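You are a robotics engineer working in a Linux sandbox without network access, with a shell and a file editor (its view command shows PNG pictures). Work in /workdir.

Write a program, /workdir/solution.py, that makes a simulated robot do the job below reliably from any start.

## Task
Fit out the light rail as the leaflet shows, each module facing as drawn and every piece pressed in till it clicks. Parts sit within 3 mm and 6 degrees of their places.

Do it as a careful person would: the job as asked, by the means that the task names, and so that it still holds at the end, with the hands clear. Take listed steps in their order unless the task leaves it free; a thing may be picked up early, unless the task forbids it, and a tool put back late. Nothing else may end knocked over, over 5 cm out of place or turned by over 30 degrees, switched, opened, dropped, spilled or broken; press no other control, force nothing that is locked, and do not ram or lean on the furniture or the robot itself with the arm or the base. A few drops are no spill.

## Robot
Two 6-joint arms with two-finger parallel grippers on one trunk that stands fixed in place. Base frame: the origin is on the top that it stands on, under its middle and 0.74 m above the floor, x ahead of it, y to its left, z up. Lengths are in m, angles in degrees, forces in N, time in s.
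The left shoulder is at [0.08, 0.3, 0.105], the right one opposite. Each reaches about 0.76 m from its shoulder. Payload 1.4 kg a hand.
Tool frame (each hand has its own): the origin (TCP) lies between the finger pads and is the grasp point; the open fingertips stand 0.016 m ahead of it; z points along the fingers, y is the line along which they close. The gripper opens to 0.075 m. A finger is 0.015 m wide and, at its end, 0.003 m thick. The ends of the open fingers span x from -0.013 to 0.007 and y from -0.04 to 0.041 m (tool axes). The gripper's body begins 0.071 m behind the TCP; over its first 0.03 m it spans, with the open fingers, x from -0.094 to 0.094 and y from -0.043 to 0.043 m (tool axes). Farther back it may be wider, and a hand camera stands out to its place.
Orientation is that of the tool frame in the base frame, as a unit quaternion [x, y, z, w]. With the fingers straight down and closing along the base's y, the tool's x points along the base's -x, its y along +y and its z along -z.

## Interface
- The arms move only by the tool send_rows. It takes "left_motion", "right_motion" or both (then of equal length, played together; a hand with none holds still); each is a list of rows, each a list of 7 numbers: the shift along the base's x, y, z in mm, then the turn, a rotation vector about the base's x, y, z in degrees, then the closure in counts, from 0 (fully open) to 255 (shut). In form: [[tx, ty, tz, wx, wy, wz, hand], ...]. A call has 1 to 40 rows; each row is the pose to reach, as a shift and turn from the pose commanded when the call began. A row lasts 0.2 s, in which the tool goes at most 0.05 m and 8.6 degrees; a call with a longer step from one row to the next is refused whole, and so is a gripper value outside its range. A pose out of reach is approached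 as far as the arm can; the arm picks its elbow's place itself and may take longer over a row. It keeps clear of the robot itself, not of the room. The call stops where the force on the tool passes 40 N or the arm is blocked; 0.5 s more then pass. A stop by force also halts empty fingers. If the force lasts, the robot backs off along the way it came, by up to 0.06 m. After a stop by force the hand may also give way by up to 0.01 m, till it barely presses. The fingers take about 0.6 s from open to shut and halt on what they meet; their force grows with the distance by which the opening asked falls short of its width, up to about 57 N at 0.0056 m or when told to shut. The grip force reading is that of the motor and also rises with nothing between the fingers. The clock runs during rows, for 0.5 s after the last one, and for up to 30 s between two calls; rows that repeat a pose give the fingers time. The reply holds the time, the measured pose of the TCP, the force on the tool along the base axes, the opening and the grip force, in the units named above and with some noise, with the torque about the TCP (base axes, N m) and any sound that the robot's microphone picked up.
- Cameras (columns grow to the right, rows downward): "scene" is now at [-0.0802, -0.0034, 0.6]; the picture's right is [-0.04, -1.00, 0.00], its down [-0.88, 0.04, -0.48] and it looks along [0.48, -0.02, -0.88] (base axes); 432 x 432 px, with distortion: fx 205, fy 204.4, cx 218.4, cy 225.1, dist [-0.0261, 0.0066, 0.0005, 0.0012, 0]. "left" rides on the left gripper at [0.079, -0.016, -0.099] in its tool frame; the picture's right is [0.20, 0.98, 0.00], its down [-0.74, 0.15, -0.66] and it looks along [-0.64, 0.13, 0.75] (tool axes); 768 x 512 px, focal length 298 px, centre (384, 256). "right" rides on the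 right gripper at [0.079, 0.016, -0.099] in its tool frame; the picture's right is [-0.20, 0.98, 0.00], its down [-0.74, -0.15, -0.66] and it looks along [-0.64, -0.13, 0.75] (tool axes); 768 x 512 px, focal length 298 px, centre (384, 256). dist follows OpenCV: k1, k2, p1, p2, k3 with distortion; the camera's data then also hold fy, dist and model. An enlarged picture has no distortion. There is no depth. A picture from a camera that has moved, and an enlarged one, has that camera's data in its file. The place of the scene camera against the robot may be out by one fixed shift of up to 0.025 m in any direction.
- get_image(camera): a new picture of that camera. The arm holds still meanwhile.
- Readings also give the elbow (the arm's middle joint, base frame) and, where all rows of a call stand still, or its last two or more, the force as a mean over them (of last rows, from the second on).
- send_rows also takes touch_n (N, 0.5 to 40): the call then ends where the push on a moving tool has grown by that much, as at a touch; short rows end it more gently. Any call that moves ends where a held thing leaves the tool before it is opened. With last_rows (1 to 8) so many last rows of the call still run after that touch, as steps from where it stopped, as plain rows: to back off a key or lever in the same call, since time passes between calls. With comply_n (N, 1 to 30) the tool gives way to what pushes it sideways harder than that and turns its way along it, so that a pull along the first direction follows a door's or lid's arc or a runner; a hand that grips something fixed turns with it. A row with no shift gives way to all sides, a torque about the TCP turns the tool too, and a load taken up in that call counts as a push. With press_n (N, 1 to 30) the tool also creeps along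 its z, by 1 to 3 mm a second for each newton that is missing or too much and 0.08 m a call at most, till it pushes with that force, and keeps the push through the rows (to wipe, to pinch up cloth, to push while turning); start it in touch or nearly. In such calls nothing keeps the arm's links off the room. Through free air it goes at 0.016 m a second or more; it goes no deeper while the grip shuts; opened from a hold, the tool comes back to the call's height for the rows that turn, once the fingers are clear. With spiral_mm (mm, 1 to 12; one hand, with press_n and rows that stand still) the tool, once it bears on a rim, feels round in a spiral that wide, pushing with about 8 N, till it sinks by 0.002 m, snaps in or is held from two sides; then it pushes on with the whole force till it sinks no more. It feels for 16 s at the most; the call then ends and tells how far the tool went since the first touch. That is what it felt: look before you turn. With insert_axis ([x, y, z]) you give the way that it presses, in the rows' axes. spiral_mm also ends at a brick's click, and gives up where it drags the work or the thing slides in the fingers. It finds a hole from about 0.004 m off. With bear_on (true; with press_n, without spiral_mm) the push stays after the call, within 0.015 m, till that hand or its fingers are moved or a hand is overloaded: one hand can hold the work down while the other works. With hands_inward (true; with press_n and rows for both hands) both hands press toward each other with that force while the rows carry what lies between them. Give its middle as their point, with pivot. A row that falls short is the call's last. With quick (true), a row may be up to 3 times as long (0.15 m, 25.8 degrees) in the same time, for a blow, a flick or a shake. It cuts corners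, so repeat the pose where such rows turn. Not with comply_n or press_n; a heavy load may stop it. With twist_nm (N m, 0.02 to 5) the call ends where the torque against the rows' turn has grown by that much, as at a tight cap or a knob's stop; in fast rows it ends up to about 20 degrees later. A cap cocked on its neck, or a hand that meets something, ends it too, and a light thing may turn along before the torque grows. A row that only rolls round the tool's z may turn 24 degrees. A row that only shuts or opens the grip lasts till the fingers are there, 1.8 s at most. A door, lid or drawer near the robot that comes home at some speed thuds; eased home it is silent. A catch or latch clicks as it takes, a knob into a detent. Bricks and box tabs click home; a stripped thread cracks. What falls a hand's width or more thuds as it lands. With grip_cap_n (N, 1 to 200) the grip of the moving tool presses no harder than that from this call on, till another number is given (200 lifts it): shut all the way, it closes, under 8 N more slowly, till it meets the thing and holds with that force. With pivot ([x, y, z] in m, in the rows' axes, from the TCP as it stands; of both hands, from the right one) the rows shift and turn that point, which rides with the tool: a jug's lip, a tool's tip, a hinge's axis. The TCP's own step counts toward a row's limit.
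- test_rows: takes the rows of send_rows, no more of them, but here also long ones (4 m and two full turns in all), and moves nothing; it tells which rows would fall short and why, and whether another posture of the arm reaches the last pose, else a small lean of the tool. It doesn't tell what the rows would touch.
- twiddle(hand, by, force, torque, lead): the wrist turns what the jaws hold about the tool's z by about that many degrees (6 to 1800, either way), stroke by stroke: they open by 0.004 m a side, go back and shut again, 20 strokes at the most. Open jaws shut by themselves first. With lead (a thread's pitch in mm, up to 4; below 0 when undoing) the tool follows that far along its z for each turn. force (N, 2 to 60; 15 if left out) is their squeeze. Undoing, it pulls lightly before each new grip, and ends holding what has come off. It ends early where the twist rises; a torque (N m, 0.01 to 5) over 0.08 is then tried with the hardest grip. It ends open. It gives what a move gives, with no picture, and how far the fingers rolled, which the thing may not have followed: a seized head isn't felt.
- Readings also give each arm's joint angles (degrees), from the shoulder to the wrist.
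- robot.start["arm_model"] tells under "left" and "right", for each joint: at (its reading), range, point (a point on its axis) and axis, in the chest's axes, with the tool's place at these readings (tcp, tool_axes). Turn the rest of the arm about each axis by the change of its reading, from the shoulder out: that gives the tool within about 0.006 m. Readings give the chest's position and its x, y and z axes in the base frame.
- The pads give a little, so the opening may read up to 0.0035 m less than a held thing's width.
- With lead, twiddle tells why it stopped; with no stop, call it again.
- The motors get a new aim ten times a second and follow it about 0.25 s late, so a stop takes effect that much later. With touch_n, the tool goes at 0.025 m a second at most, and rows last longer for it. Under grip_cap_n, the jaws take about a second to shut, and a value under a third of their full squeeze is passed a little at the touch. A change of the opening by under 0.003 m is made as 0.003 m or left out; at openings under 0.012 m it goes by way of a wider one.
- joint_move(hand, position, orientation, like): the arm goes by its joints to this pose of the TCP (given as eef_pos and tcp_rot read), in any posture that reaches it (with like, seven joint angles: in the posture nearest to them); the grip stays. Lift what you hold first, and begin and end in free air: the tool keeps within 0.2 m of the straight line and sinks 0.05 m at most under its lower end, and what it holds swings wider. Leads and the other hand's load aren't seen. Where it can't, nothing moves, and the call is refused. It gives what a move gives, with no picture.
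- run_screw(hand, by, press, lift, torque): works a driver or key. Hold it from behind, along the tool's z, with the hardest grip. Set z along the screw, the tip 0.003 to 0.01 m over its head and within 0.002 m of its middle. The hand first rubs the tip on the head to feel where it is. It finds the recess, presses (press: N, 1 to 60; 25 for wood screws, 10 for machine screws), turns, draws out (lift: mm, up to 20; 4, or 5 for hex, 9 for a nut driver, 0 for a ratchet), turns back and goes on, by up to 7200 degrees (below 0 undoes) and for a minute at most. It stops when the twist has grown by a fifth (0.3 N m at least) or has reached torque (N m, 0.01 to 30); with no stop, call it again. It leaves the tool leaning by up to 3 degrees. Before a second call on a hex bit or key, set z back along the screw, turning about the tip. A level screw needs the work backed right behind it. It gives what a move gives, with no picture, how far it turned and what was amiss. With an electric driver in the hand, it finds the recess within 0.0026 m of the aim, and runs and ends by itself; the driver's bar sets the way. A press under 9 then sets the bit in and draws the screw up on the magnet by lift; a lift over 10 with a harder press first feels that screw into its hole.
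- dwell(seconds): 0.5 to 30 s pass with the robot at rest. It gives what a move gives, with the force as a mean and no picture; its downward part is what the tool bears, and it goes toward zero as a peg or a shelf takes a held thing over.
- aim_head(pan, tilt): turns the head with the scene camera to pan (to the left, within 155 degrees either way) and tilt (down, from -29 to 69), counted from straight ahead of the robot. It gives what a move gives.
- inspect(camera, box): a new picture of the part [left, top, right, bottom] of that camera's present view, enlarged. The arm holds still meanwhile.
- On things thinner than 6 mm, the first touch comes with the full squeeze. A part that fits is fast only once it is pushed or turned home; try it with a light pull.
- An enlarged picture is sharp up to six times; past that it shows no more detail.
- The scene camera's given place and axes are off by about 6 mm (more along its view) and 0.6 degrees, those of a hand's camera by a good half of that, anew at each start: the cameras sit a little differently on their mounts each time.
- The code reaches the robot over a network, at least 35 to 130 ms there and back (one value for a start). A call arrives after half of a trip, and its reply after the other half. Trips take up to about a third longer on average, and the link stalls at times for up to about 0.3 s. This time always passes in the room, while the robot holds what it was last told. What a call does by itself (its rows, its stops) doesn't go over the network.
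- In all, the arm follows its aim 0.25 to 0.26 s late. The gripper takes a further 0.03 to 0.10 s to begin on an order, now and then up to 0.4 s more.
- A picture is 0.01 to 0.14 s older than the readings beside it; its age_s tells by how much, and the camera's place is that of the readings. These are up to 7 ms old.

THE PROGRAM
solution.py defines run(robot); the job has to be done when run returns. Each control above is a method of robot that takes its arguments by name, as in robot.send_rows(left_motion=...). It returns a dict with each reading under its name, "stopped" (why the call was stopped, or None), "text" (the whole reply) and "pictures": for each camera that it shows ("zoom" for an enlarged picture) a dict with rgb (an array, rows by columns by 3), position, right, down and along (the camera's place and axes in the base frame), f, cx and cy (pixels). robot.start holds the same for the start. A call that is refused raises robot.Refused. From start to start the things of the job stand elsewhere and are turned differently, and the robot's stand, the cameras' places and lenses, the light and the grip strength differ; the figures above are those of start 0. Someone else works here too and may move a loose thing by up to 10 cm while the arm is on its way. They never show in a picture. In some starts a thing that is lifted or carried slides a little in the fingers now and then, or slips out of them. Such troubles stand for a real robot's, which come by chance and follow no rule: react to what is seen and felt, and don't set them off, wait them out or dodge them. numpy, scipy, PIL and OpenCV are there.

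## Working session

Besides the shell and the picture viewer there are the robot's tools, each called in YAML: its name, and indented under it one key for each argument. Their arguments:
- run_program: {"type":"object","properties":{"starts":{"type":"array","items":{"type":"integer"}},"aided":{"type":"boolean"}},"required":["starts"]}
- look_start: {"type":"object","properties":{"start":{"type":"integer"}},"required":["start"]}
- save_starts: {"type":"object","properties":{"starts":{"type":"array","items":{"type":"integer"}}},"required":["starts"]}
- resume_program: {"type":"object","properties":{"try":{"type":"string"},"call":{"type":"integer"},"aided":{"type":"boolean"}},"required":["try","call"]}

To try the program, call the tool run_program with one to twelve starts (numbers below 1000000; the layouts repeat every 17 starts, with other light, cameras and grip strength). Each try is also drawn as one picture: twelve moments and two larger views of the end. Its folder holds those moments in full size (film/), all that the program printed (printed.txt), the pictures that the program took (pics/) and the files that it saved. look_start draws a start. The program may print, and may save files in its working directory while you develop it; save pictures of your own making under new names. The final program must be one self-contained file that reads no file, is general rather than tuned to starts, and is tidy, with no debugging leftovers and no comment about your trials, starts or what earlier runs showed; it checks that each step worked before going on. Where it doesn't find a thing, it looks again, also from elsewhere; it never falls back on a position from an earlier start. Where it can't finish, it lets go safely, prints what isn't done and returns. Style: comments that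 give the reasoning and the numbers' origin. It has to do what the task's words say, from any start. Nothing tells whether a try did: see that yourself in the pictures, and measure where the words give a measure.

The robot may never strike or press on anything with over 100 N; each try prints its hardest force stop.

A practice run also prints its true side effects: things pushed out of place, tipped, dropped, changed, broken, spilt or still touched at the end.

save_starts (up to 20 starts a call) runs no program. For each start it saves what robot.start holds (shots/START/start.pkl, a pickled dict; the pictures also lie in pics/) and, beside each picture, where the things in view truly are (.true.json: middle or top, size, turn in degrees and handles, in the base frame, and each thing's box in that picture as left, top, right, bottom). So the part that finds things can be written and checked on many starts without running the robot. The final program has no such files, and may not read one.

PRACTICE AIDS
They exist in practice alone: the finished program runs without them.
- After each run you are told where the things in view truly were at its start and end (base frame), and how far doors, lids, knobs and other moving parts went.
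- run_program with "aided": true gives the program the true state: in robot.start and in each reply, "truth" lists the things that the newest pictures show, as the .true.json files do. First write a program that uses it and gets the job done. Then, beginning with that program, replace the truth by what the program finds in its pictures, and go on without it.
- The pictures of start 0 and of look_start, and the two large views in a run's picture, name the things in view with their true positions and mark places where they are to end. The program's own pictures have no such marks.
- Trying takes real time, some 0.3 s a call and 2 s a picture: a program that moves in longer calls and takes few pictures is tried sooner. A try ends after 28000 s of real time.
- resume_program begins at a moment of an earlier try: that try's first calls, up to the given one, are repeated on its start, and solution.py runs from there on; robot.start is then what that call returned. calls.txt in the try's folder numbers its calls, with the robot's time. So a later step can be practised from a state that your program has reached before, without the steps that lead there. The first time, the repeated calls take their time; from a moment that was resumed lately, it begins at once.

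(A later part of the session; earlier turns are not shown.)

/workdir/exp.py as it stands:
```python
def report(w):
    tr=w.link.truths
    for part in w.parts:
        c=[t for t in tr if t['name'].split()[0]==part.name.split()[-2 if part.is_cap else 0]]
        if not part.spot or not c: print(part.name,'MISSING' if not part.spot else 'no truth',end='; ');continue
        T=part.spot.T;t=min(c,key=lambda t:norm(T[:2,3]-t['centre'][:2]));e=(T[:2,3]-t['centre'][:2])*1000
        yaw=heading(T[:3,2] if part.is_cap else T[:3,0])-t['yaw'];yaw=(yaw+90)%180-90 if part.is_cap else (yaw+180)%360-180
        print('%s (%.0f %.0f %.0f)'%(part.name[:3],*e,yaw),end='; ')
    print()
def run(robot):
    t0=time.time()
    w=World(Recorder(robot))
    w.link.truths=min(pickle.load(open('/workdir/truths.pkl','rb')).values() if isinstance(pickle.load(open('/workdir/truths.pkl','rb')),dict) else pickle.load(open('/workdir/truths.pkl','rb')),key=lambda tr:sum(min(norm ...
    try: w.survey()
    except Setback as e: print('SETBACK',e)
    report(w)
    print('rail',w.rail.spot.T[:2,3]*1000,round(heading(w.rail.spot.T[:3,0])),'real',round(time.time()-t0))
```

```bash
cd /workdir; ls; wc -l src/*.py; cat build.sh
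```

```text
bak
base.py
build.sh
dev.py
exp.py
exp_common.py
exp_head.py
kin.py
kin0.py
lay.pkl
montage.py
partfit.pkl
partfit.py
pics
railfit.pkl
railfit.py
runs
shots
solution.py
src
start0
t.py
tplan.py
truths.pkl
v
vis0.py
vis1.py
  148 src/a_geom.py
  274 src/b_things.py
  238 src/c_vision.py
  111 src/d_estimate.py
  184 src/e_arm.py
   39 src/f_head.py
  148 src/g_find.py
   76 src/h_room.py
  182 src/i_plan.py
  252 src/k_world.py
 1652 total
#!/bin/sh
# dev build
cd /workdir; cat src/[a-z]_*.py exp_common.py exp.py > solution.py; python -c "import ast;ast.parse(open('solution.py').read())"
```

```bash
cd /workdir; cat src/a_geom.py src/b_things.py
```

```text
import itertools

import cv2
import numpy as np
from scipy.linalg import block_diag
from scipy.spatial.transform import Rotation

# ------------------------------------------------------------------ poses
# A pose is a 4 x 4 matrix. Most helpers also take stacks of them.

X, Y, Z = np.eye(3)
CORNERS = np.array([(x, y, z) for x in (-1, 1) for y in (-1, 1) for z in (-1, 1)])


def turn(axis, degrees):
    """Rotation matrices about the axis with this index."""
    a = np.radians(degrees)
    R = np.zeros(np.shape(a) + (3, 3))
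    i, j = (axis + 1) % 3, (axis + 2) % 3
    R[..., axis, axis] = 1
    R[..., i, i] = R[..., j, j] = np.cos(a)
    R[..., j, i] = np.sin(a)
    R[..., i, j] = -np.sin(a)
    return R


def pose(R=np.eye(3), t=(0, 0, 0)):
    T = np.zeros(np.broadcast_shapes(np.shape(R)[:-2], np.shape(t)[:-1]) + (4, 4))
    T[..., :3, :3], T[..., :3, 3], T[..., 3, 3] = R, t, 1
    return T


def shift(x=0.0, y=0.0, z=0.0):
    return pose(t=(x, y, z))


def flat(x, y, yaw):
    """A pose on the bench top."""
    return pose(turn(2, yaw), np.stack(np.broadcast_arrays(x, y, 0.0), -1))


def inv(T):
    Rt = np.swapaxes(T[..., :3, :3], -1, -2)
    return pose(Rt, -(Rt @ T[..., :3, 3:])[..., 0])


def apply(T, P):
    """Points P carried by the pose T, or by each pose of a stack."""
    t = T[..., None, :3, 3] if T.ndim > 2 else T[:3, 3]
    return np.asarray(P) @ np.swapaxes(T[..., :3, :3], -1, -2) + t


def nudge(x):
    """The pose for six numbers: a shift (m) and a rotation vector (rad)."""
    x = np.asarray(x, float)
    return pose(Rotation.from_rotvec(x[..., 3:]).as_matrix(), x[..., :3])


def gap(A, B):
    """The six numbers that lead from pose A to pose B, in A's axes."""
    T = inv(A) @ B
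    return np.concatenate([T[..., :3, 3], Rotation.from_matrix(T[..., :3, :3]).as_rotvec()], -1)


def spread(mm, degrees):
    """Standard deviations for such six numbers."""
    return np.r_[np.broadcast_to(mm, 3) / 1000, np.radians(np.broadcast_to(degrees, 3))]


def heading(v):
    return np.degrees(np.arctan2(v[..., 1], v[..., 0]))


def norm(v):
    return np.linalg.norm(v, axis=-1)


def unit(v):
    return v / (norm(v)[..., None] + 1e-12)


def ramp(x, zero, one):
    return np.clip((x - zero) / (one - zero), 0, 1)


def line(a, b, n):
    """The middles of n equal pieces of the line from a to b."""
    t = (np.arange(n)[:, None] + 0.5) / n
    return np.array(a) * (1 - t) + np.array(b) * t


# ------------------------------------------------------------------ the arm
# Lengths and limits are those of robot.start["arm_model"], written out so that the inverse has a
# closed form. Joints, the same for both arms: swing, shoulder, elbow, wrist pitch, wrist side, roll.

SIDE = {"left": 1, "right": -1}
UPPER_ARM = 0.264
FOREARM = np.array([0.245, 0, 0.06])
WRIST_LINK = 0.074
WRIST_TO_TCP = np.array([0.044, 0, 0.1663])
LOWEST = np.array([-148, -88, 16, -88, -88, -118.0])     # the elbow is straight at 14
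HIGHEST = np.array([148, 118, 175, 88, 88, 118.0])
DOWN = np.diag([-1.0, 1, -1])


def arm_foot(side):
    return np.array([0.06, 0.3 * SIDE[side], 0.0])


def arm_frames(side, q):
    """Poses of the upper arm, the forearm, the wrist link, the wrist and the tool."""
    q = np.asarray(q, float)
    swing = turn(2, q[..., 0])
    upper = pose(swing @ turn(1, q[..., 1]), arm_foot(side) + swing @ [0.02, 0, 0.105])
    fore = upper @ pose(turn(1, q[..., 2] - 90), UPPER_ARM * Z)
    link = fore @ pose(turn(1, q[..., 3] - 90), FOREARM)
    wrist = link @ pose(turn(0, q[..., 4]), -WRIST_LINK * Z)
    tool = wrist @ pose(turn(2, q[..., 5]) @ DOWN) @ pose(t=WRIST_TO_TCP)
    return upper, fore, link, wrist, tool


def forward(side, q):
    return arm_frames(side, q)[-1]


def inverse(side, T, stretch=False):
    """Joint angles, elbow up, for tool poses. Where a pose is too far they are not a number, or
    with stretch those of the straight arm."""
    w = T[..., :3, 3] - T[..., :3, :3] @ WRIST_TO_TCP - arm_foot(side) - 0.105 * Z
    swing = heading(w)
    R = turn(2, -swing) @ T[..., :3, :3]
    aside = np.degrees(np.arcsin(np.clip(R[..., 1, 2], -1, 1)))
    pitch = np.degrees(np.arctan2(-R[..., 0, 2], -R[..., 2, 2]))
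    roll = heading((turn(0, -aside) @ turn(1, -pitch) @ R @ DOWN)[..., 0])
    out = norm(w[..., :2]) - 0.02 + WRIST_LINK * np.sin(np.radians(pitch))
    up = w[..., 2] + WRIST_LINK * np.cos(np.radians(pitch))
    a, b = UPPER_ARM, norm(FOREARM)
    cosine = (out ** 2 + up ** 2 - a * a - b * b) / (2 * a * b)
    bend = np.where((cosine < 1) | stretch, np.arccos(np.clip(cosine, -1, 1)), np.nan)
    shoulder = np.degrees(np.arctan2(out, up) - np.arctan2(b * np.sin(bend), a + b * np.cos(bend)))
    elbow = np.degrees(bend + np.arctan2(FOREARM[2], FOREARM[0]))
    return np.stack([swing, shoulder, elbow, pitch + 180 - shoulder - elbow, aside, roll], -1)


def slack(q):
    """Degrees left to the nearest joint limit."""
    return np.nan_to_num(np.minimum(q - LOWEST, HIGHEST - q).min(-1), nan=-99)

# ------------------------------------------------------------------ the things
# Sizes are measured in close-up pictures, with a module's 58 x 40 mm as the scale.
# A part's frame is at the middle of its body: x along the rail, toward a module's button or the
# feed's lamps, and z up as it sits in the rail. The rail's frame is on the bench under its middle,
# x from the feed's end to the other end; the yellow arrow is then on the wall at -y.

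MODULE = np.array([0.029, 0.020, 0.013])          # half sizes
CAP = np.array([0.011, 0.020, 0.0155])
ROUNDING = 0.0018
BUTTON_X, BUTTON_HEIGHT = 0.0145, 0.005
PITCH = 0.062                                     # 58 mm, 1 mm of play and a divider of 3 mm
DIVIDERS = np.r_[-0.212, PITCH * np.arange(-3, 4), 0.212]
RAIL_END, WALL_IN, WALL_OUT = 0.2135, 0.0205, 0.0232
FLOOR, COPPER_TOP, DIVIDER_TOP, WALL_TOP = 0.007, 0.0074, 0.0126, 0.016
SCREWS = [np.array([x, y, 0.006]) for x in (-0.124, 0.124) for y in (-0.033, 0.033)]
LABEL = np.array([[-0.181, -WALL_OUT, 0.002], [-0.153, -WALL_OUT, 0.0125]])
# The leaflet's frame is under the middle of its stand; the board faces -y and leans back.
BOARD_FOOT, BOARD_TOP, BOARD_HALF = np.array([0, -0.0965, 0]), np.array([0, 0.045, 0.265]), 0.21

# What the leaflet shows, in the order of its steps: name, colour, slot counted from the arrow's
# end. The feed's socket and every display are toward that end; the caps' ribs are up.
BUILD = [("feed module", "grey", 1), ("green module", "green", 2), ("red module", "red", 3),
         ("white module", "white", 4), ("yellow module", "yellow", 5),
         ("purple module", "purple", 6), ("first end cap", "dark", 0),
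         ("second end cap", "dark", 7)]


class Edges:
    """Points on the edges that a thing shows: where, the way along the edge, the way out of the
    colour that it bounds, how deep that colour is, and whether the edge is part of the outline."""

    def __init__(self):
        self.rows = []

    def add(self, points, along, out, colour, depth, outline=False, weight=1.0):
        self.rows += [(p, along, out, colour, depth, outline, weight) for p in points]

    def box(self, half, eye, colour):
        """The outline of a rounded box: the rays from the eye graze the rounding of some edges."""
        core = half - ROUNDING
        for k, along in enumerate(np.eye(3)):
            across = np.eye(3)[[k - 1, k - 2]]
            for signs in ((1, 1), (1, -1), (-1, 1), (-1, -1)):
                middle = core * (signs @ across)
                out = unit(np.cross(along, middle - eye))
                out *= np.sign(out @ middle)
                if np.all(across @ out * signs >= 0):
                    ends = middle + np.outer([-1, 1], along) * (core[k] - 0.001)
                    self.add(line(*ends, round(core[k] / 0.0015)) + ROUNDING * out,
                             along, out, colour, 0.003, outline=True)

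    def rectangle(self, x0, x1, y, z, outward, colour, depth):
        for x, s in ((x0, -1), (x1, 1)):
            self.add(line((x, 0.001 - y, z), (x, y - 0.001, z), 8), Y, X * s * outward, colour, depth)
            self.add(line((x0 + 0.001, s * y, z), (x1 - 0.001, s * y, z), 9), X, Y * s * outward,
                     colour, depth)

    def arc(self, centre, radius, towards, half_angle, outward, colour, depth, n=14):
        for out in turn(2, towards + np.linspace(-half_angle, half_angle, n))[:, :, 0]:
            self.add([centre + radius * out], np.array([-out[1], out[0], 0]), out * outward,
                     colour, depth)

    def include(self, other, T, weight):
        R = T[:3, :3]
        self.rows += [(R @ p + T[:3, 3], R @ along, R @ out, colour, depth, False, w * weight)
                      for p, along, out, colour, depth, _, w in other.rows]

    def table(self):
        names = ("at", "along", "out", "colour", "depth", "outline", "weight")
        return {name: np.array(column) for name, column in zip(names, zip(*self.rows))}


class Part:
    def __init__(self, name, colour, slot):
        self.name, self.colour, self.slot = name, colour, slot
        self.is_cap = colour == "dark"
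        self.half = CAP if self.is_cap else MODULE
        self.spot = None          # where it lies on the bench, while it does and is found
        self.top_known = False    # whether the face that belongs up has been told from its opposite
        self.in_rail = None       # pose in the rail's frame, once it is there

    def seat(self):
        return shift(DIVIDERS[self.slot:self.slot + 2].mean(), 0, FLOOR + self.half[2])

    def edges(self, eye):
        e, top = Edges(), self.half[2]
        e.box(self.half, eye, self.colour)
        if self.is_cap or eye[2] - top < 0.2 * norm(eye):
            return e
        if self.colour == "grey":
            e.rectangle(-0.025, 0.025, 0.015, top, -1, "light", 0.002)       # the dark label
            e.rectangle(-0.021, -0.0028, 0.0085, top, 1, "white", 0.001)     # the socket's frame
        else:
            e.rectangle(-0.0254, -0.0015, 0.009, top, -1, self.colour, 0.002)    # the display
            near = heading(eye - BUTTON_X * X)
            e.arc(np.array([BUTTON_X, 0, top]), 0.0117, near, 80, -1, self.colour, 0.0012)
            if self.colour != "white":
                e.arc(np.array([BUTTON_X, 0, top + BUTTON_HEIGHT]), 0.01, near + 180, 95, 1,
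                      "white", 0.003)
        return e

    def screens(self, T):
        """Boxes with which a thing hides some of its own edges."""
        return []

    def boxes(self, T):
        """The space that it fills, as pairs of a pose and half sizes."""
        if self.colour in ("dark", "grey"):
            return [(T, self.half)]
        button = T @ shift(BUTTON_X, 0, self.half[2] + BUTTON_HEIGHT / 2)
        return [(T, self.half), (button, np.array([0.0105, 0.0105, BUTTON_HEIGHT / 2]))]

    def balls(self, T):
        """Its corners, edges and faces as balls."""
        grid = np.mgrid[-1:2, -1:2, -1:2].reshape(3, -1).T
        return balls(apply(T, (self.half - 0.004) * grid), 0.005)

    def lowest(self, R):
        """How far it reaches below its middle when turned by R."""
        return np.abs(R[..., 2, :]) @ (self.half - ROUNDING) + ROUNDING

    def faces(self):
        """The ways in which it can lie, as far as its shape tells them apart; the usual one first."""
        return [ON_END[0], UPRIGHT, ON_SIDE[0]] if self.is_cap else [UPRIGHT, *ON_SIDE, *ON_END, OVERTURNED]

    def resting(self, face, x, y, yaw):
        """Poses on the bench; face turns the part so that the wanted side is up."""
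        return flat(x, y, yaw) @ pose(face, self.lowest(face) * Z)


UPRIGHT = np.eye(3)
ON_END = [turn(1, -90), turn(1, 90)]
ON_SIDE = [turn(0, 90), turn(0, -90)]
OVERTURNED = turn(0, 180)


class Rail:
    name = "rail"

    def __init__(self, parts):
        self.parts, self.spot = parts, None

    def fitted(self):
        return [p for p in self.parts if p.in_rail is not None]

    def edges(self, eye):
        e, taken = Edges(), [p.slot for p in self.fitted()]
        for slot in range(8):
            if slot in taken:
                continue
            a, b = DIVIDERS[slot:slot + 2]
            # The floor mirrors a divider, so its foot is a less sure edge than its top.
            for x, s in ((a + 0.0015, 1), (b - 0.0015, -1)):
                z, weight = (COPPER_TOP, 0.6) if s * (eye[0] - x) > 0 else (DIVIDER_TOP, 1.0)
                e.add(line((x, -0.017, z), (x, 0.017, z), 12), Y, X * s, "dark", 0.0015,
                      weight=weight)
            if 0 < slot < 7:
                for y, s in ((-0.009, -1), (-0.004, 1), (0.004, -1), (0.009, 1)):
                    e.add(line((a + 0.007, y, COPPER_TOP), (b - 0.007, y, COPPER_TOP), 6), X, Y * s,
                          "copper", 0.002)
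        for s in (-1, 1):
            e.add(line((-0.21, s * WALL_OUT, WALL_TOP), (0.21, s * WALL_OUT, WALL_TOP), 60), X,
                  Y * s, "white", 0.0012, outline=True)
            for y in (-0.0218, 0.0218):
                e.add([(s * RAIL_END, y, WALL_TOP)], Y, X * s, "white", 0.003, outline=True)
        for screw in SCREWS:
            e.arc(screw, 0.0034, 0, 162, 1, "white", 0.0017, n=10)
        for p in self.fitted():
            e.include(p.edges(apply(inv(p.in_rail), eye)), p.in_rail, 0.5)
        return e

    def screens(self, T):
        half = np.array([RAIL_END, (WALL_OUT - WALL_IN) / 2, WALL_TOP / 2])
        walls = [(T @ shift(0, s * (WALL_IN + half[1]), half[2]), half) for s in (-1, 1)]
        return walls + [(T @ p.in_rail, p.half - 0.0008) for p in self.fitted()]

    def boxes(self, T):
        body = (T @ shift(z=WALL_TOP / 2), np.array([RAIL_END, WALL_OUT, WALL_TOP / 2]))
        feet = [(T @ shift(x, 0, 0.003), np.array([0.01, 0.043, 0.003])) for x in (-0.124, 0.124)]
        return [body] + feet


class Leaflet:
    name = "leaflet"
    up = BOARD_TOP - BOARD_FOOT
    board = pose(turn(0, -heading(up[[2, 1]])), (BOARD_FOOT + BOARD_TOP) / 2)

    def __init__(self):
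        self.spot = None

    def edges(self, eye):
        e = Edges()
        for s, middle in ((-1, BOARD_FOOT), (1, BOARD_TOP)):
            across = s * BOARD_HALF * X
            e.add(line(middle - across, middle + across, 40), X, s * unit(self.up), "pale", 0.005)
            e.add(line(BOARD_FOOT + across, BOARD_TOP + across, 30), unit(self.up), s * X, "pale", 0.005)
            e.add(line(BOARD_FOOT + across, across - BOARD_FOOT, 20), Y, s * X, "pale", 0.005)
        e.add(line(-BOARD_HALF * X, BOARD_HALF * X, 40) - BOARD_FOOT, X, Y, "pale", 0.005)
        return e

    def screens(self, T):
        return self.boxes(T)[:1]

    def boxes(self, T):
        """The board, and the stand behind it as steps under the board."""
        boxes = [(T @ self.board, np.array([BOARD_HALF, 0.004, norm(self.up) / 2]))]
        for share in (0.05, 0.45, 0.85):
            _, front, top = BOARD_FOOT + share * self.up
            half = np.array([BOARD_HALF, (-BOARD_FOOT[1] - front) / 2, top / 2])
            boxes.append((T @ shift(0, front + half[1], half[2]), half))
        return boxes


# ------------------------------------------------------------------ the robot's own shape
# Taken from pictures of the hand and the trunk. A finger is a wedge; each of its sections gives
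# z, the least and the greatest x, and the thickness, in the tool's frame.

TIP = 0.016
FINGER = np.array([[TIP, -0.006, 0.006, 0.003], [0.0, -0.017, 0.007, 0.006],
                   [-0.025, -0.042, 0.008, 0.013], [-0.049, -0.088, 0.009, 0.026],
                   [-0.062, -0.094, 0.009, 0.030]])
PALM = np.array([[x, y, z] for x in (-0.094, 0.009) for y in (-0.047, 0.047)
                 for z in (-0.062, -0.085)])
FULL_OPENING = 0.075


def balls(points, radius):
    return np.c_[points, np.full(len(points), radius)]


def hand_balls(side, opening):
    """The hand as balls (x, y, z, radius) in the tool's frame: fingers first, then its bulk."""
    fingers = []
    for z in (0.0145, 0.009, 0.002, -0.008, -0.02, -0.035, -0.056):
        low, high, thick = (np.interp(-z, -FINGER[:, 0], FINGER[:, k]) for k in (1, 2, 3))
        radius = min(thick / 2, 0.008)
        for x in np.linspace(low + radius, high - radius, 3):
            fingers += [(x, s * (opening / 2 + thick - radius), z, radius) for s in (-1, 1)]
    y = -0.018 * SIDE[side]
    bulk = [balls([(x, y, -0.076) for x in (-0.082, -0.044, -0.006) for y in (-0.034, 0, 0.034)],
                  0.015),
            balls(line((-0.044, 0, -0.085), (-0.044, 0, -0.19), 3), 0.034),
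            balls(line((-0.015, 0, -0.115), (0.08, y, -0.11), 4), 0.009),
            balls([(0.088, y, -0.11)], 0.019)]
    return np.array(fingers), np.vstack(bulk)


LINK_BALLS = [balls(line((0, 0, 0.02), (0, 0, 0.24), 10), 0.029 + 0.011 * np.linspace(-1, 1, 10) ** 2),
              np.vstack([balls([(0, 0, 0), (0.02, 0, 0.05)], 0.055),
                         balls(line((0.04, 0, 0.06), (0.27, 0, 0.06), 5), 0.043)]),
              balls([(0.04, 0, -0.03), (0.045, 0, -0.074), (0.075, 0, -0.074)], 0.037)]
TRUNK_BALLS = np.vstack([balls([(0, 0, 0.012)], 0.058), balls([(0, 0, 0.07)], 0.045),
                         balls(line((0, 0, 0.09), (-0.16, 0, 0.56), 16), 0.026)])


def placed(T, some):
    radii = np.broadcast_to(some[:, 3:], T.shape[:-2] + (len(some), 1))
    return np.concatenate([apply(T, some[:, :3]), radii], -1)


def foot_balls(side):
    return balls(arm_foot(side) + line((0, 0, 0), (0.015, 0, 0.13), 3), 0.052)


def foot_plate(side):
    return pose(t=arm_foot(side) + 0.004 * Z), np.array([0.04, 0.102, 0.004])


def arm_balls(side, q, opening):
    frames = arm_frames(side, q)
    links = [placed(T, some) for T, some in zip(frames, LINK_BALLS)]
    return np.vstack(links + [placed(frames[-1], np.vstack(hand_balls(side, opening))),
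                              foot_balls(side)])
```

```bash
cd /workdir; cat src/c_vision.py src/d_estimate.py
```

```text
# ------------------------------------------------------------------ seeing
# Colours are told by ratios, which brightness and a mild colour cast leave alone. Each map goes
# from 0 to 1. Upright faces mirror the blue bench, so the neutral colours allow some blue.

def blueness(r, b):
    return (b - r) / (b + r + 20)


COLOURS = {
    "bench": lambda r, g, b: (ramp(blueness(r, b), 0.25, 0.42) * ramp(g / (r + 5), 1.0, 1.3)
                              * ramp(b / (g + 5), 0.95, 1.15)),
    "copper": lambda r, g, b: (ramp(blueness(r, b), -0.18, -0.35) * ramp(g / (r + 5), 0.3, 0.42)
                               * ramp(g / (r + 5), 0.87, 0.77)),
    "white": lambda r, g, b: (ramp(np.minimum(r, b), 60, 140) * ramp(g / (r + 5), 0.75, 0.85)
                              * ramp(blueness(r, b), 0.35, 0.2)),
    "warm": lambda r, g, b: ramp(blueness(r, b), 0.05, -0.15),
    "dark": lambda r, g, b: ramp(np.maximum(r, g), 115, 80) * ramp(abs(blueness(r, b)), 0.42, 0.25),
    "grey": lambda r, g, b: ramp(abs(blueness(r, b)), 0.35, 0.2) * ramp(g, 30, 60) * ramp(g, 225, 185),
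    "red": lambda r, g, b: ramp((r - np.maximum(g, b)) / (r + 30), 0.38, 0.52),
    "green": lambda r, g, b: ramp((g - np.maximum(r, b)) / (g + 30), 0.05, 0.2),
    "yellow": lambda r, g, b: ramp(blueness(r, b), -0.25, -0.42) * ramp(g / (r + 5), 0.62, 0.72),
    "purple": lambda r, g, b: (ramp((r - g) / (r + 30), 0.0, 0.12)
                               * ramp((b - g) / (b + 30), 0.15, 0.3)),
    "pale": lambda r, g, b: np.minimum(r, b) / 200,
    "light": lambda r, g, b: np.minimum(g / 150, 1),
}


def sample(image, uv, outside=np.nan):
    """The image at the pixels uv. OpenCV wants them as a table with short rows."""
    n = uv.size // 2
    table = np.zeros((n // 256 + 1, 256, 2), np.float32)
    table.reshape(-1, 2)[:n] = uv.reshape(-1, 2)
    out = cv2.remap(image, table, None, cv2.INTER_LINEAR, borderMode=cv2.BORDER_CONSTANT,
                    borderValue=(outside,) * 3)
    return out.reshape(-1, *image.shape[2:])[:n].reshape(uv.shape[:-1] + image.shape[2:])


class Picture:
    """An undistorted picture, the pose T of its camera, and where the robot hides the view."""

    def __init__(self, data):
        self.rgb = data["rgb"].astype(np.float32)
        self.f, self.centre = data["f"], np.array([data["cx"], data["cy"]]) - 0.5
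        axes = Rotation.from_matrix(np.c_[data["right"], data["down"], data["along"]])
        self.T = pose(axes.as_matrix(), data["position"])
        self.hidden = np.zeros(self.rgb.shape[:2], np.float32)
        self.maps = {}

    @property
    def eye(self):
        return self.T[:3, 3]

    def pixels(self, P):
        C = (P - self.eye) @ self.T[:3, :3]
        return np.clip(self.centre + self.f * C[..., :2] / np.maximum(C[..., 2:], 1e-3), -9e3, 9e3)

    def hide_hull(self, P, margin):
        hull = cv2.convexHull(self.pixels(P).astype(np.int32))
        cv2.fillConvexPoly(self.hidden, hull, 1)
        cv2.polylines(self.hidden, [hull], True, 1, max(1, round(2 * margin * self.f)))

    def fill_box(self, mask, T, half):
        """Marks the pixels of a box, or of as much of it as lies in front of the camera."""
        P = apply(T, half * np.mgrid[-1:1:5j, -1:1:5j, -1:1:5j].reshape(3, -1).T)
        P = P[unit(P - self.eye) @ self.T[:3, 2] > 0.15]
        if len(P):
            cv2.fillConvexPoly(mask, cv2.convexHull(self.pixels(P).astype(np.int32)), 1)

    def hide_balls(self, some, margin):
        for ball in some:
            way = ball[:3] - self.eye
            if unit(way) @ self.T[:3, 2] > 0.45:
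                a = unit(np.cross(way, self.T[:3, 0]))
                rim = turn(2, np.arange(0, 360, 30))[:, :2, 0] @ [a, np.cross(unit(way), a)]
                self.hide_hull(ball[:3] + rim * (ball[3] + margin), 0)

    def hide_hand(self, tool, opening):
        # The margin covers the 3 mm by which the camera may sit off its given place.
        for s in (-1, 1):
            rings = [[(x, s * (opening / 2 + y), z) for x in (low, high) for y in (0, thick)]
                     for z, low, high, thick in FINGER]
            for a, b in zip(rings, rings[1:]):
                self.hide_hull(apply(tool, a + b), 0.015)
        self.hide_hull(apply(tool, PALM), 0.015)

    def map(self, colour, blur=0):
        """How much each pixel is of this colour; not a number where the robot hides it."""
        if (colour, blur) not in self.maps:
            m = COLOURS[colour](*cv2.split(cv2.GaussianBlur(self.rgb, (0, 0), 0.7)))
            m = cv2.GaussianBlur(m, (0, 0), blur) if blur else m
            self.maps[colour, blur] = np.where(self.hidden > 0, np.nan, m).astype(np.float32)
        return self.maps[colour, blur]

    def read(self, colour, P, blur=0):
        return sample(self.map(colour, blur), self.pixels(P))


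def behind(P, eye, boxes):
    """Which of the points P some box hides from the eye. A box doesn't hide its own surface."""
    hit = np.zeros(len(P), bool)
    for T, half in boxes:
        start, way = apply(inv(T), eye), (P - eye) @ T[:3, :3] + 1e-12
        a, b = (-half - start) / way, (half - start) / way
        enter, leave = np.minimum(a, b).max(1), np.maximum(a, b).min(1)
        hit |= ((leave - enter) * norm(way) > 0.0015) & (enter < 1 - 0.002 / norm(way)) & (leave > 0)
    return hit


def visible_edges(thing, T, picture, blockers):
    edges = thing.edges(apply(inv(T), picture.eye)).table()
    keep = ~behind(apply(T, edges["at"]), picture.eye, blockers + thing.screens(T))
    return {name: column[keep] for name, column in edges.items()}


def likeness(picture, edges, poses, blur=0, on_bench=True):
    """For each pose, the sum over the edges of how well their two sides match, and how many of the
    edges are in view. A loose thing's outline should have the bench outside it."""
    total, count = np.zeros(len(poses)), np.zeros(len(poses))
    for colour in set(edges["colour"]):
        for outline in (False, True):
            k = (edges["colour"] == colour) & (edges["outline"] == outline)
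            if k.any():
                at, out, depth = edges["at"][k], edges["out"][k], edges["depth"][k, None]
                inner = picture.read(colour, apply(poses, at - out * depth), blur)
                beyond = apply(poses, at + out * np.maximum(depth, 0.0025 * outline))
                if outline and on_bench:
                    match = inner * picture.read("bench", beyond, blur)
                else:
                    match = inner - picture.read(colour, beyond, blur)
                total += np.nansum(match, 1)
                count += np.isfinite(match).sum(1)
    return total, count


def evolve(score, T, sigma, basin):
    """The best pose near T. A match shows only within its basin, so poses are first strewn densely
    enough to hit it, and the best of them bred. Then a cloud narrows in on the very best."""
    draw = np.random.default_rng(0)

    def ranked(x, progress):
        return x[np.argsort(np.sum((x / sigma) ** 2, 1) - score(T @ nudge(x), progress))]

    mean, cells = np.zeros(6), np.prod(np.maximum(1.5 * sigma / basin, 1))
    if cells > 8:
        x = sigma * draw.normal(size=(int(np.clip(10 * cells, 400, 8000)), 6))
        for width in (0.8, 0.6, 0.4):
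            x = np.repeat(ranked(x, 0)[:40], 12, 0)
            x += width * np.minimum(sigma, basin) * draw.normal(size=x.shape)
        mean = ranked(x, 0)[0]
    cover = np.diag(np.minimum(sigma, basin) ** 2)
    for progress in (0, 0.2, 0.4, 0.6, 0.8):
        x = mean + draw.normal(size=(200, 6)) @ np.linalg.cholesky(cover).T
        x[0] = mean
        best = ranked(x, progress)[:20]
        mean, cover = best.mean(0), 1.2 * np.cov(best.T) + 0.1 * cover
    return T @ nudge(mean)


def search(picture, thing, T, sigma, blockers, frame=None, on_bench=True):
    """Coarse fit by colours. The uncertainty sigma is that of the given frame, else of T."""
    frame = T if frame is None else frame
    edges, rest = visible_edges(thing, T, picture, blockers), inv(frame) @ T
    if not len(edges["at"]):
        return T
    size = np.median(norm(apply(rest, edges["at"])))
    widest = min(sigma[:3].max() / 2, 0.002) * picture.f / norm(frame[:3, 3] - picture.eye)

    def score(frames, progress):
        blur = round(widest * (1 - progress) ** 2)
        return np.concatenate([likeness(picture, edges, some @ rest, blur, on_bench)[0]
                               for some in np.array_split(frames, 1 + len(frames) // 1000)])

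    return evolve(score, frame, sigma, spread(3, np.degrees(0.003 / size))) @ rest


def find_edges(picture, edges, T, reach):
    """Looks across each expected edge, up to reach pixels, for the sharpest step out of its colour.
    Gives the steps' pixels, the directions looked along, which were in view and which found."""
    P = apply(T, edges["at"])
    uv = picture.pixels(P)
    along, out = (picture.pixels(P + 1e-4 * edges[k] @ T[:3, :3].T) - uv for k in ("along", "out"))
    across = unit(along[:, ::-1] * [1, -1])
    across *= np.sign((across * out).sum(1))[:, None]
    offsets = np.arange(-reach - 2, reach + 2.1, 0.5)
    strip = uv[:, None] + across[:, None] * offsets[:, None]
    colour = np.zeros(strip.shape[:2])
    for name in set(edges["colour"]):
        k = edges["colour"] == name
        colour[k] = sample(picture.map(name), strip[k])
    rgb = sample(picture.rgb, strip, 0)
    step = norm(rgb[:, :-4] - rgb[:, 4:])
    before, here, after = step[:, 1:-3], step[:, 2:-2], step[:, 3:-1]
    leaves = np.clip(np.nan_to_num(colour[:, :-8] - colour[:, 8:]), 0, 0.6)
    gain = here * leaves * (here >= before) * (here >= after)
    k = np.arange(len(P)), gain.argmax(1)
    peak = 0.25 * (before[k] - after[k]) / (before[k] - 2 * here[k] + after[k] - 1e-6)
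    in_view = np.isfinite(colour).all(1) & ((P - picture.eye) @ picture.T[:3, 2] > 0.03)
    found = in_view & (gain[k] > 2.5)
    return uv + across * (offsets[k[1] + 4] + peak * found)[:, None], across, in_view, found


class Fit:
    """A thing's pose T, fitted to its edges in some pictures, starting from a pose that is good to
    sigma in the given frame. share is the part of the edges in view that agree with the result,
    count their number, and cover the covariance that remains."""

    def __init__(self, pictures, thing, T, sigma, blockers, frame=None, reaches=(6, 4, 2.5, 1.5)):
        frame = T if frame is None else frame
        rest, x = inv(frame) @ T, np.zeros(6)
        for reach in reaches:
            now = frame @ nudge(x) @ rest
            views = []
            for picture in pictures:
                # An enlarged picture is searched over more of its pixels, though a smaller angle.
                wide = reach * np.sqrt(max(picture.f / pictures[0].f, 1))
                edges = visible_edges(thing, now, picture, blockers)
                uv, across, in_view, found = find_edges(picture, edges, now, wide)
                views.append((picture, apply(rest, edges["at"][found]), uv[found], across[found],
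                              edges["weight"][found], wide, in_view.sum()))
            for _ in range(4):
                F = frame @ nudge(x)
                H, g, self.count = np.diag(sigma ** -2.0), -x / sigma ** 2, 0
                for picture, at, uv, across, weight, wide, _ in views:
                    P = apply(F, at)
                    miss = ((uv - picture.pixels(P)) * across).sum(1)
                    C = apply(inv(picture.T), P)
                    pull = np.c_[across, -(across * C[:, :2]).sum(1) / C[:, 2]] * picture.f / C[:, 2:]
                    pull = pull @ picture.T[:3, :3].T @ F[:3, :3]
                    J = np.c_[pull, np.cross(at, pull)]
                    w = weight ** 2 / (1 + (3 * miss / wide) ** 2)
                    H, g = H + J.T @ (J * w[:, None]), g + J.T @ (w * miss)
                    self.count += int((abs(miss) < 0.6 * wide).sum())
                x = x + np.linalg.solve(H, g)
        self.T = frame @ nudge(x) @ rest
        self.share = self.count / max(sum(view[-1] for view in views), 1)
        self.cover = np.linalg.inv(H)

# ------------------------------------------------------------------ what is where
# The joint readings are off by degrees and the cameras by millimetres. One Kalman filter holds
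# these errors together with the places of the things; every sighting of a thing that lies flat on
# the bench improves both.

class Estimate:
    def __init__(self):
        self.x, self.cover = np.zeros(0), np.zeros((0, 0))

    def add(self, sigma):
        """Takes in new unknowns, first guessed to be zero, and gives their indices."""
        self.x = np.r_[self.x, np.zeros(len(sigma))]
        self.cover = block_diag(self.cover, np.diag(np.square(sigma)))
        return np.arange(len(self.x) - len(sigma), len(self.x))

    def loosen(self, index, sigma):
        self.cover[index, index] += np.square(sigma)

    @staticmethod
    def slope(model, index, x):
        """The pose that the model gives for x, and how it changes with x."""
        T, J = model(x), np.zeros((6, len(x)))
        J[:, index] = gap(T, np.array([model(x + 1e-5 * e) for e in np.eye(len(x))[index]])).T / 1e-5
        return T, J

    def doubt(self, model, index):
        J = self.slope(model, index, self.x)[1]
        return np.sqrt(np.diag(J @ self.cover @ J.T))

    def update(self, model, index, seen, cover):
        """Takes in a measured pose, unless it is over seven standard deviations off."""
        x = self.x
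        for _ in range(3):
            T, J = self.slope(model, index, x)
            miss = gap(T, seen) + J @ (x - self.x)
            S = J @ self.cover @ J.T + cover
            gain = self.cover @ J.T @ np.linalg.inv(S)
            x = self.x + gain @ miss
        if miss @ np.linalg.solve(S, miss) > 7 ** 2:
            return False
        self.x, self.cover = x, self.cover - gain @ S @ gain.T
        return True


class Spot:
    """Where a thing lies: a first pose, and unknown corrections to it along the base's axes.
    Height and tilt are unknown only for a thing that isn't flat on the bench."""

    def __init__(self, estimate, T, mm=50, degrees=15, level=True):
        self.estimate, self.first, self.level = estimate, T, level
        self.free = [0, 1, 5] if level else list(range(6))
        self.index = estimate.add(spread(mm, degrees)[self.free])

    def model(self, x):
        change = np.zeros(6)
        change[self.free] = x[self.index]
        return pose(nudge(change)[:3, :3] @ self.first[:3, :3], self.first[:3, 3] + change[:3])

    @property
    def T(self):
        return self.model(self.estimate.x)


class Hold:
    """Where a part is in a hand. The flat pads centre and square it; between them it may lie
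    anyhow, and slide."""

    def __init__(self, arm, in_tool):
        self.arm, self.estimate = arm, arm.estimate
        across = np.argmax(abs(in_tool[1, :3]))
        way = in_tool[:3, across] * np.sign(in_tool[1, across])
        square = nudge(np.r_[0, 0, 0, np.cross(way, Y)])[:3, :3]
        self.middle, self.turned = in_tool[:3, 3] * [1, 0, 1], square @ in_tool[:3, :3]
        self.own = self.estimate.add(spread([3, 0.25, 3], [0.4, 3, 0.4]))
        self.index = np.r_[self.own, arm.joint_errors]

    def in_tool(self, x=None):
        x = self.estimate.x if x is None else x
        return pose(t=self.middle) @ nudge(x[self.own]) @ pose(self.turned)

    def model(self, x):
        return self.arm.model(x) @ self.in_tool(x)

    @property
    def T(self):
        return self.model(self.estimate.x)

    def may_have_slid(self, mm, degrees):
        self.estimate.loosen(self.own, spread([mm, 0.02, mm], [0.1, degrees, 0.1]))


def sight(estimate, picture, thing, place, blockers, frame=np.eye(4), guess=None, sigma=None, least=30):
    """Fits a thing near where it is expected, and tells the filter. The frame, given in the thing's
    own, is about the middle of what is seen of it. Tells whether the thing was there."""
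    def model(x):
        return inv(picture.model(x)) @ place.model(x) @ frame

    picture.T, T = picture.model(estimate.x), place.T if guess is None else guess
    if likeness(picture, visible_edges(thing, T, picture, blockers), T[None])[1][0] < least:
        return False
    index = np.unique(np.r_[picture.index, place.index])
    if sigma is None:
        sigma = 1.3 * estimate.doubt(model, index) + spread(0.4, 0.2)
    T = search(picture, thing, T, sigma, blockers, T @ frame, isinstance(place, Spot))
    fit = Fit([picture], thing, T, 3 * sigma, blockers, T @ frame)
    moved = gap(place.T @ frame, fit.T @ frame)  #DEV
    good = fit.share > 0.7 and fit.count >= least and estimate.update(
        model, index, inv(picture.T) @ fit.T @ frame, fit.cover + np.diag(spread(0.1, 0.05) ** 2))
    trace(2, "sight", thing.name, good, round(fit.share, 2), fit.count, "moved", moved, "left", gap(picture.T @ model(estimate.x), fit.T @ frame), "sig", sigma)
    picture.T = picture.model(estimate.x)
    return good
```

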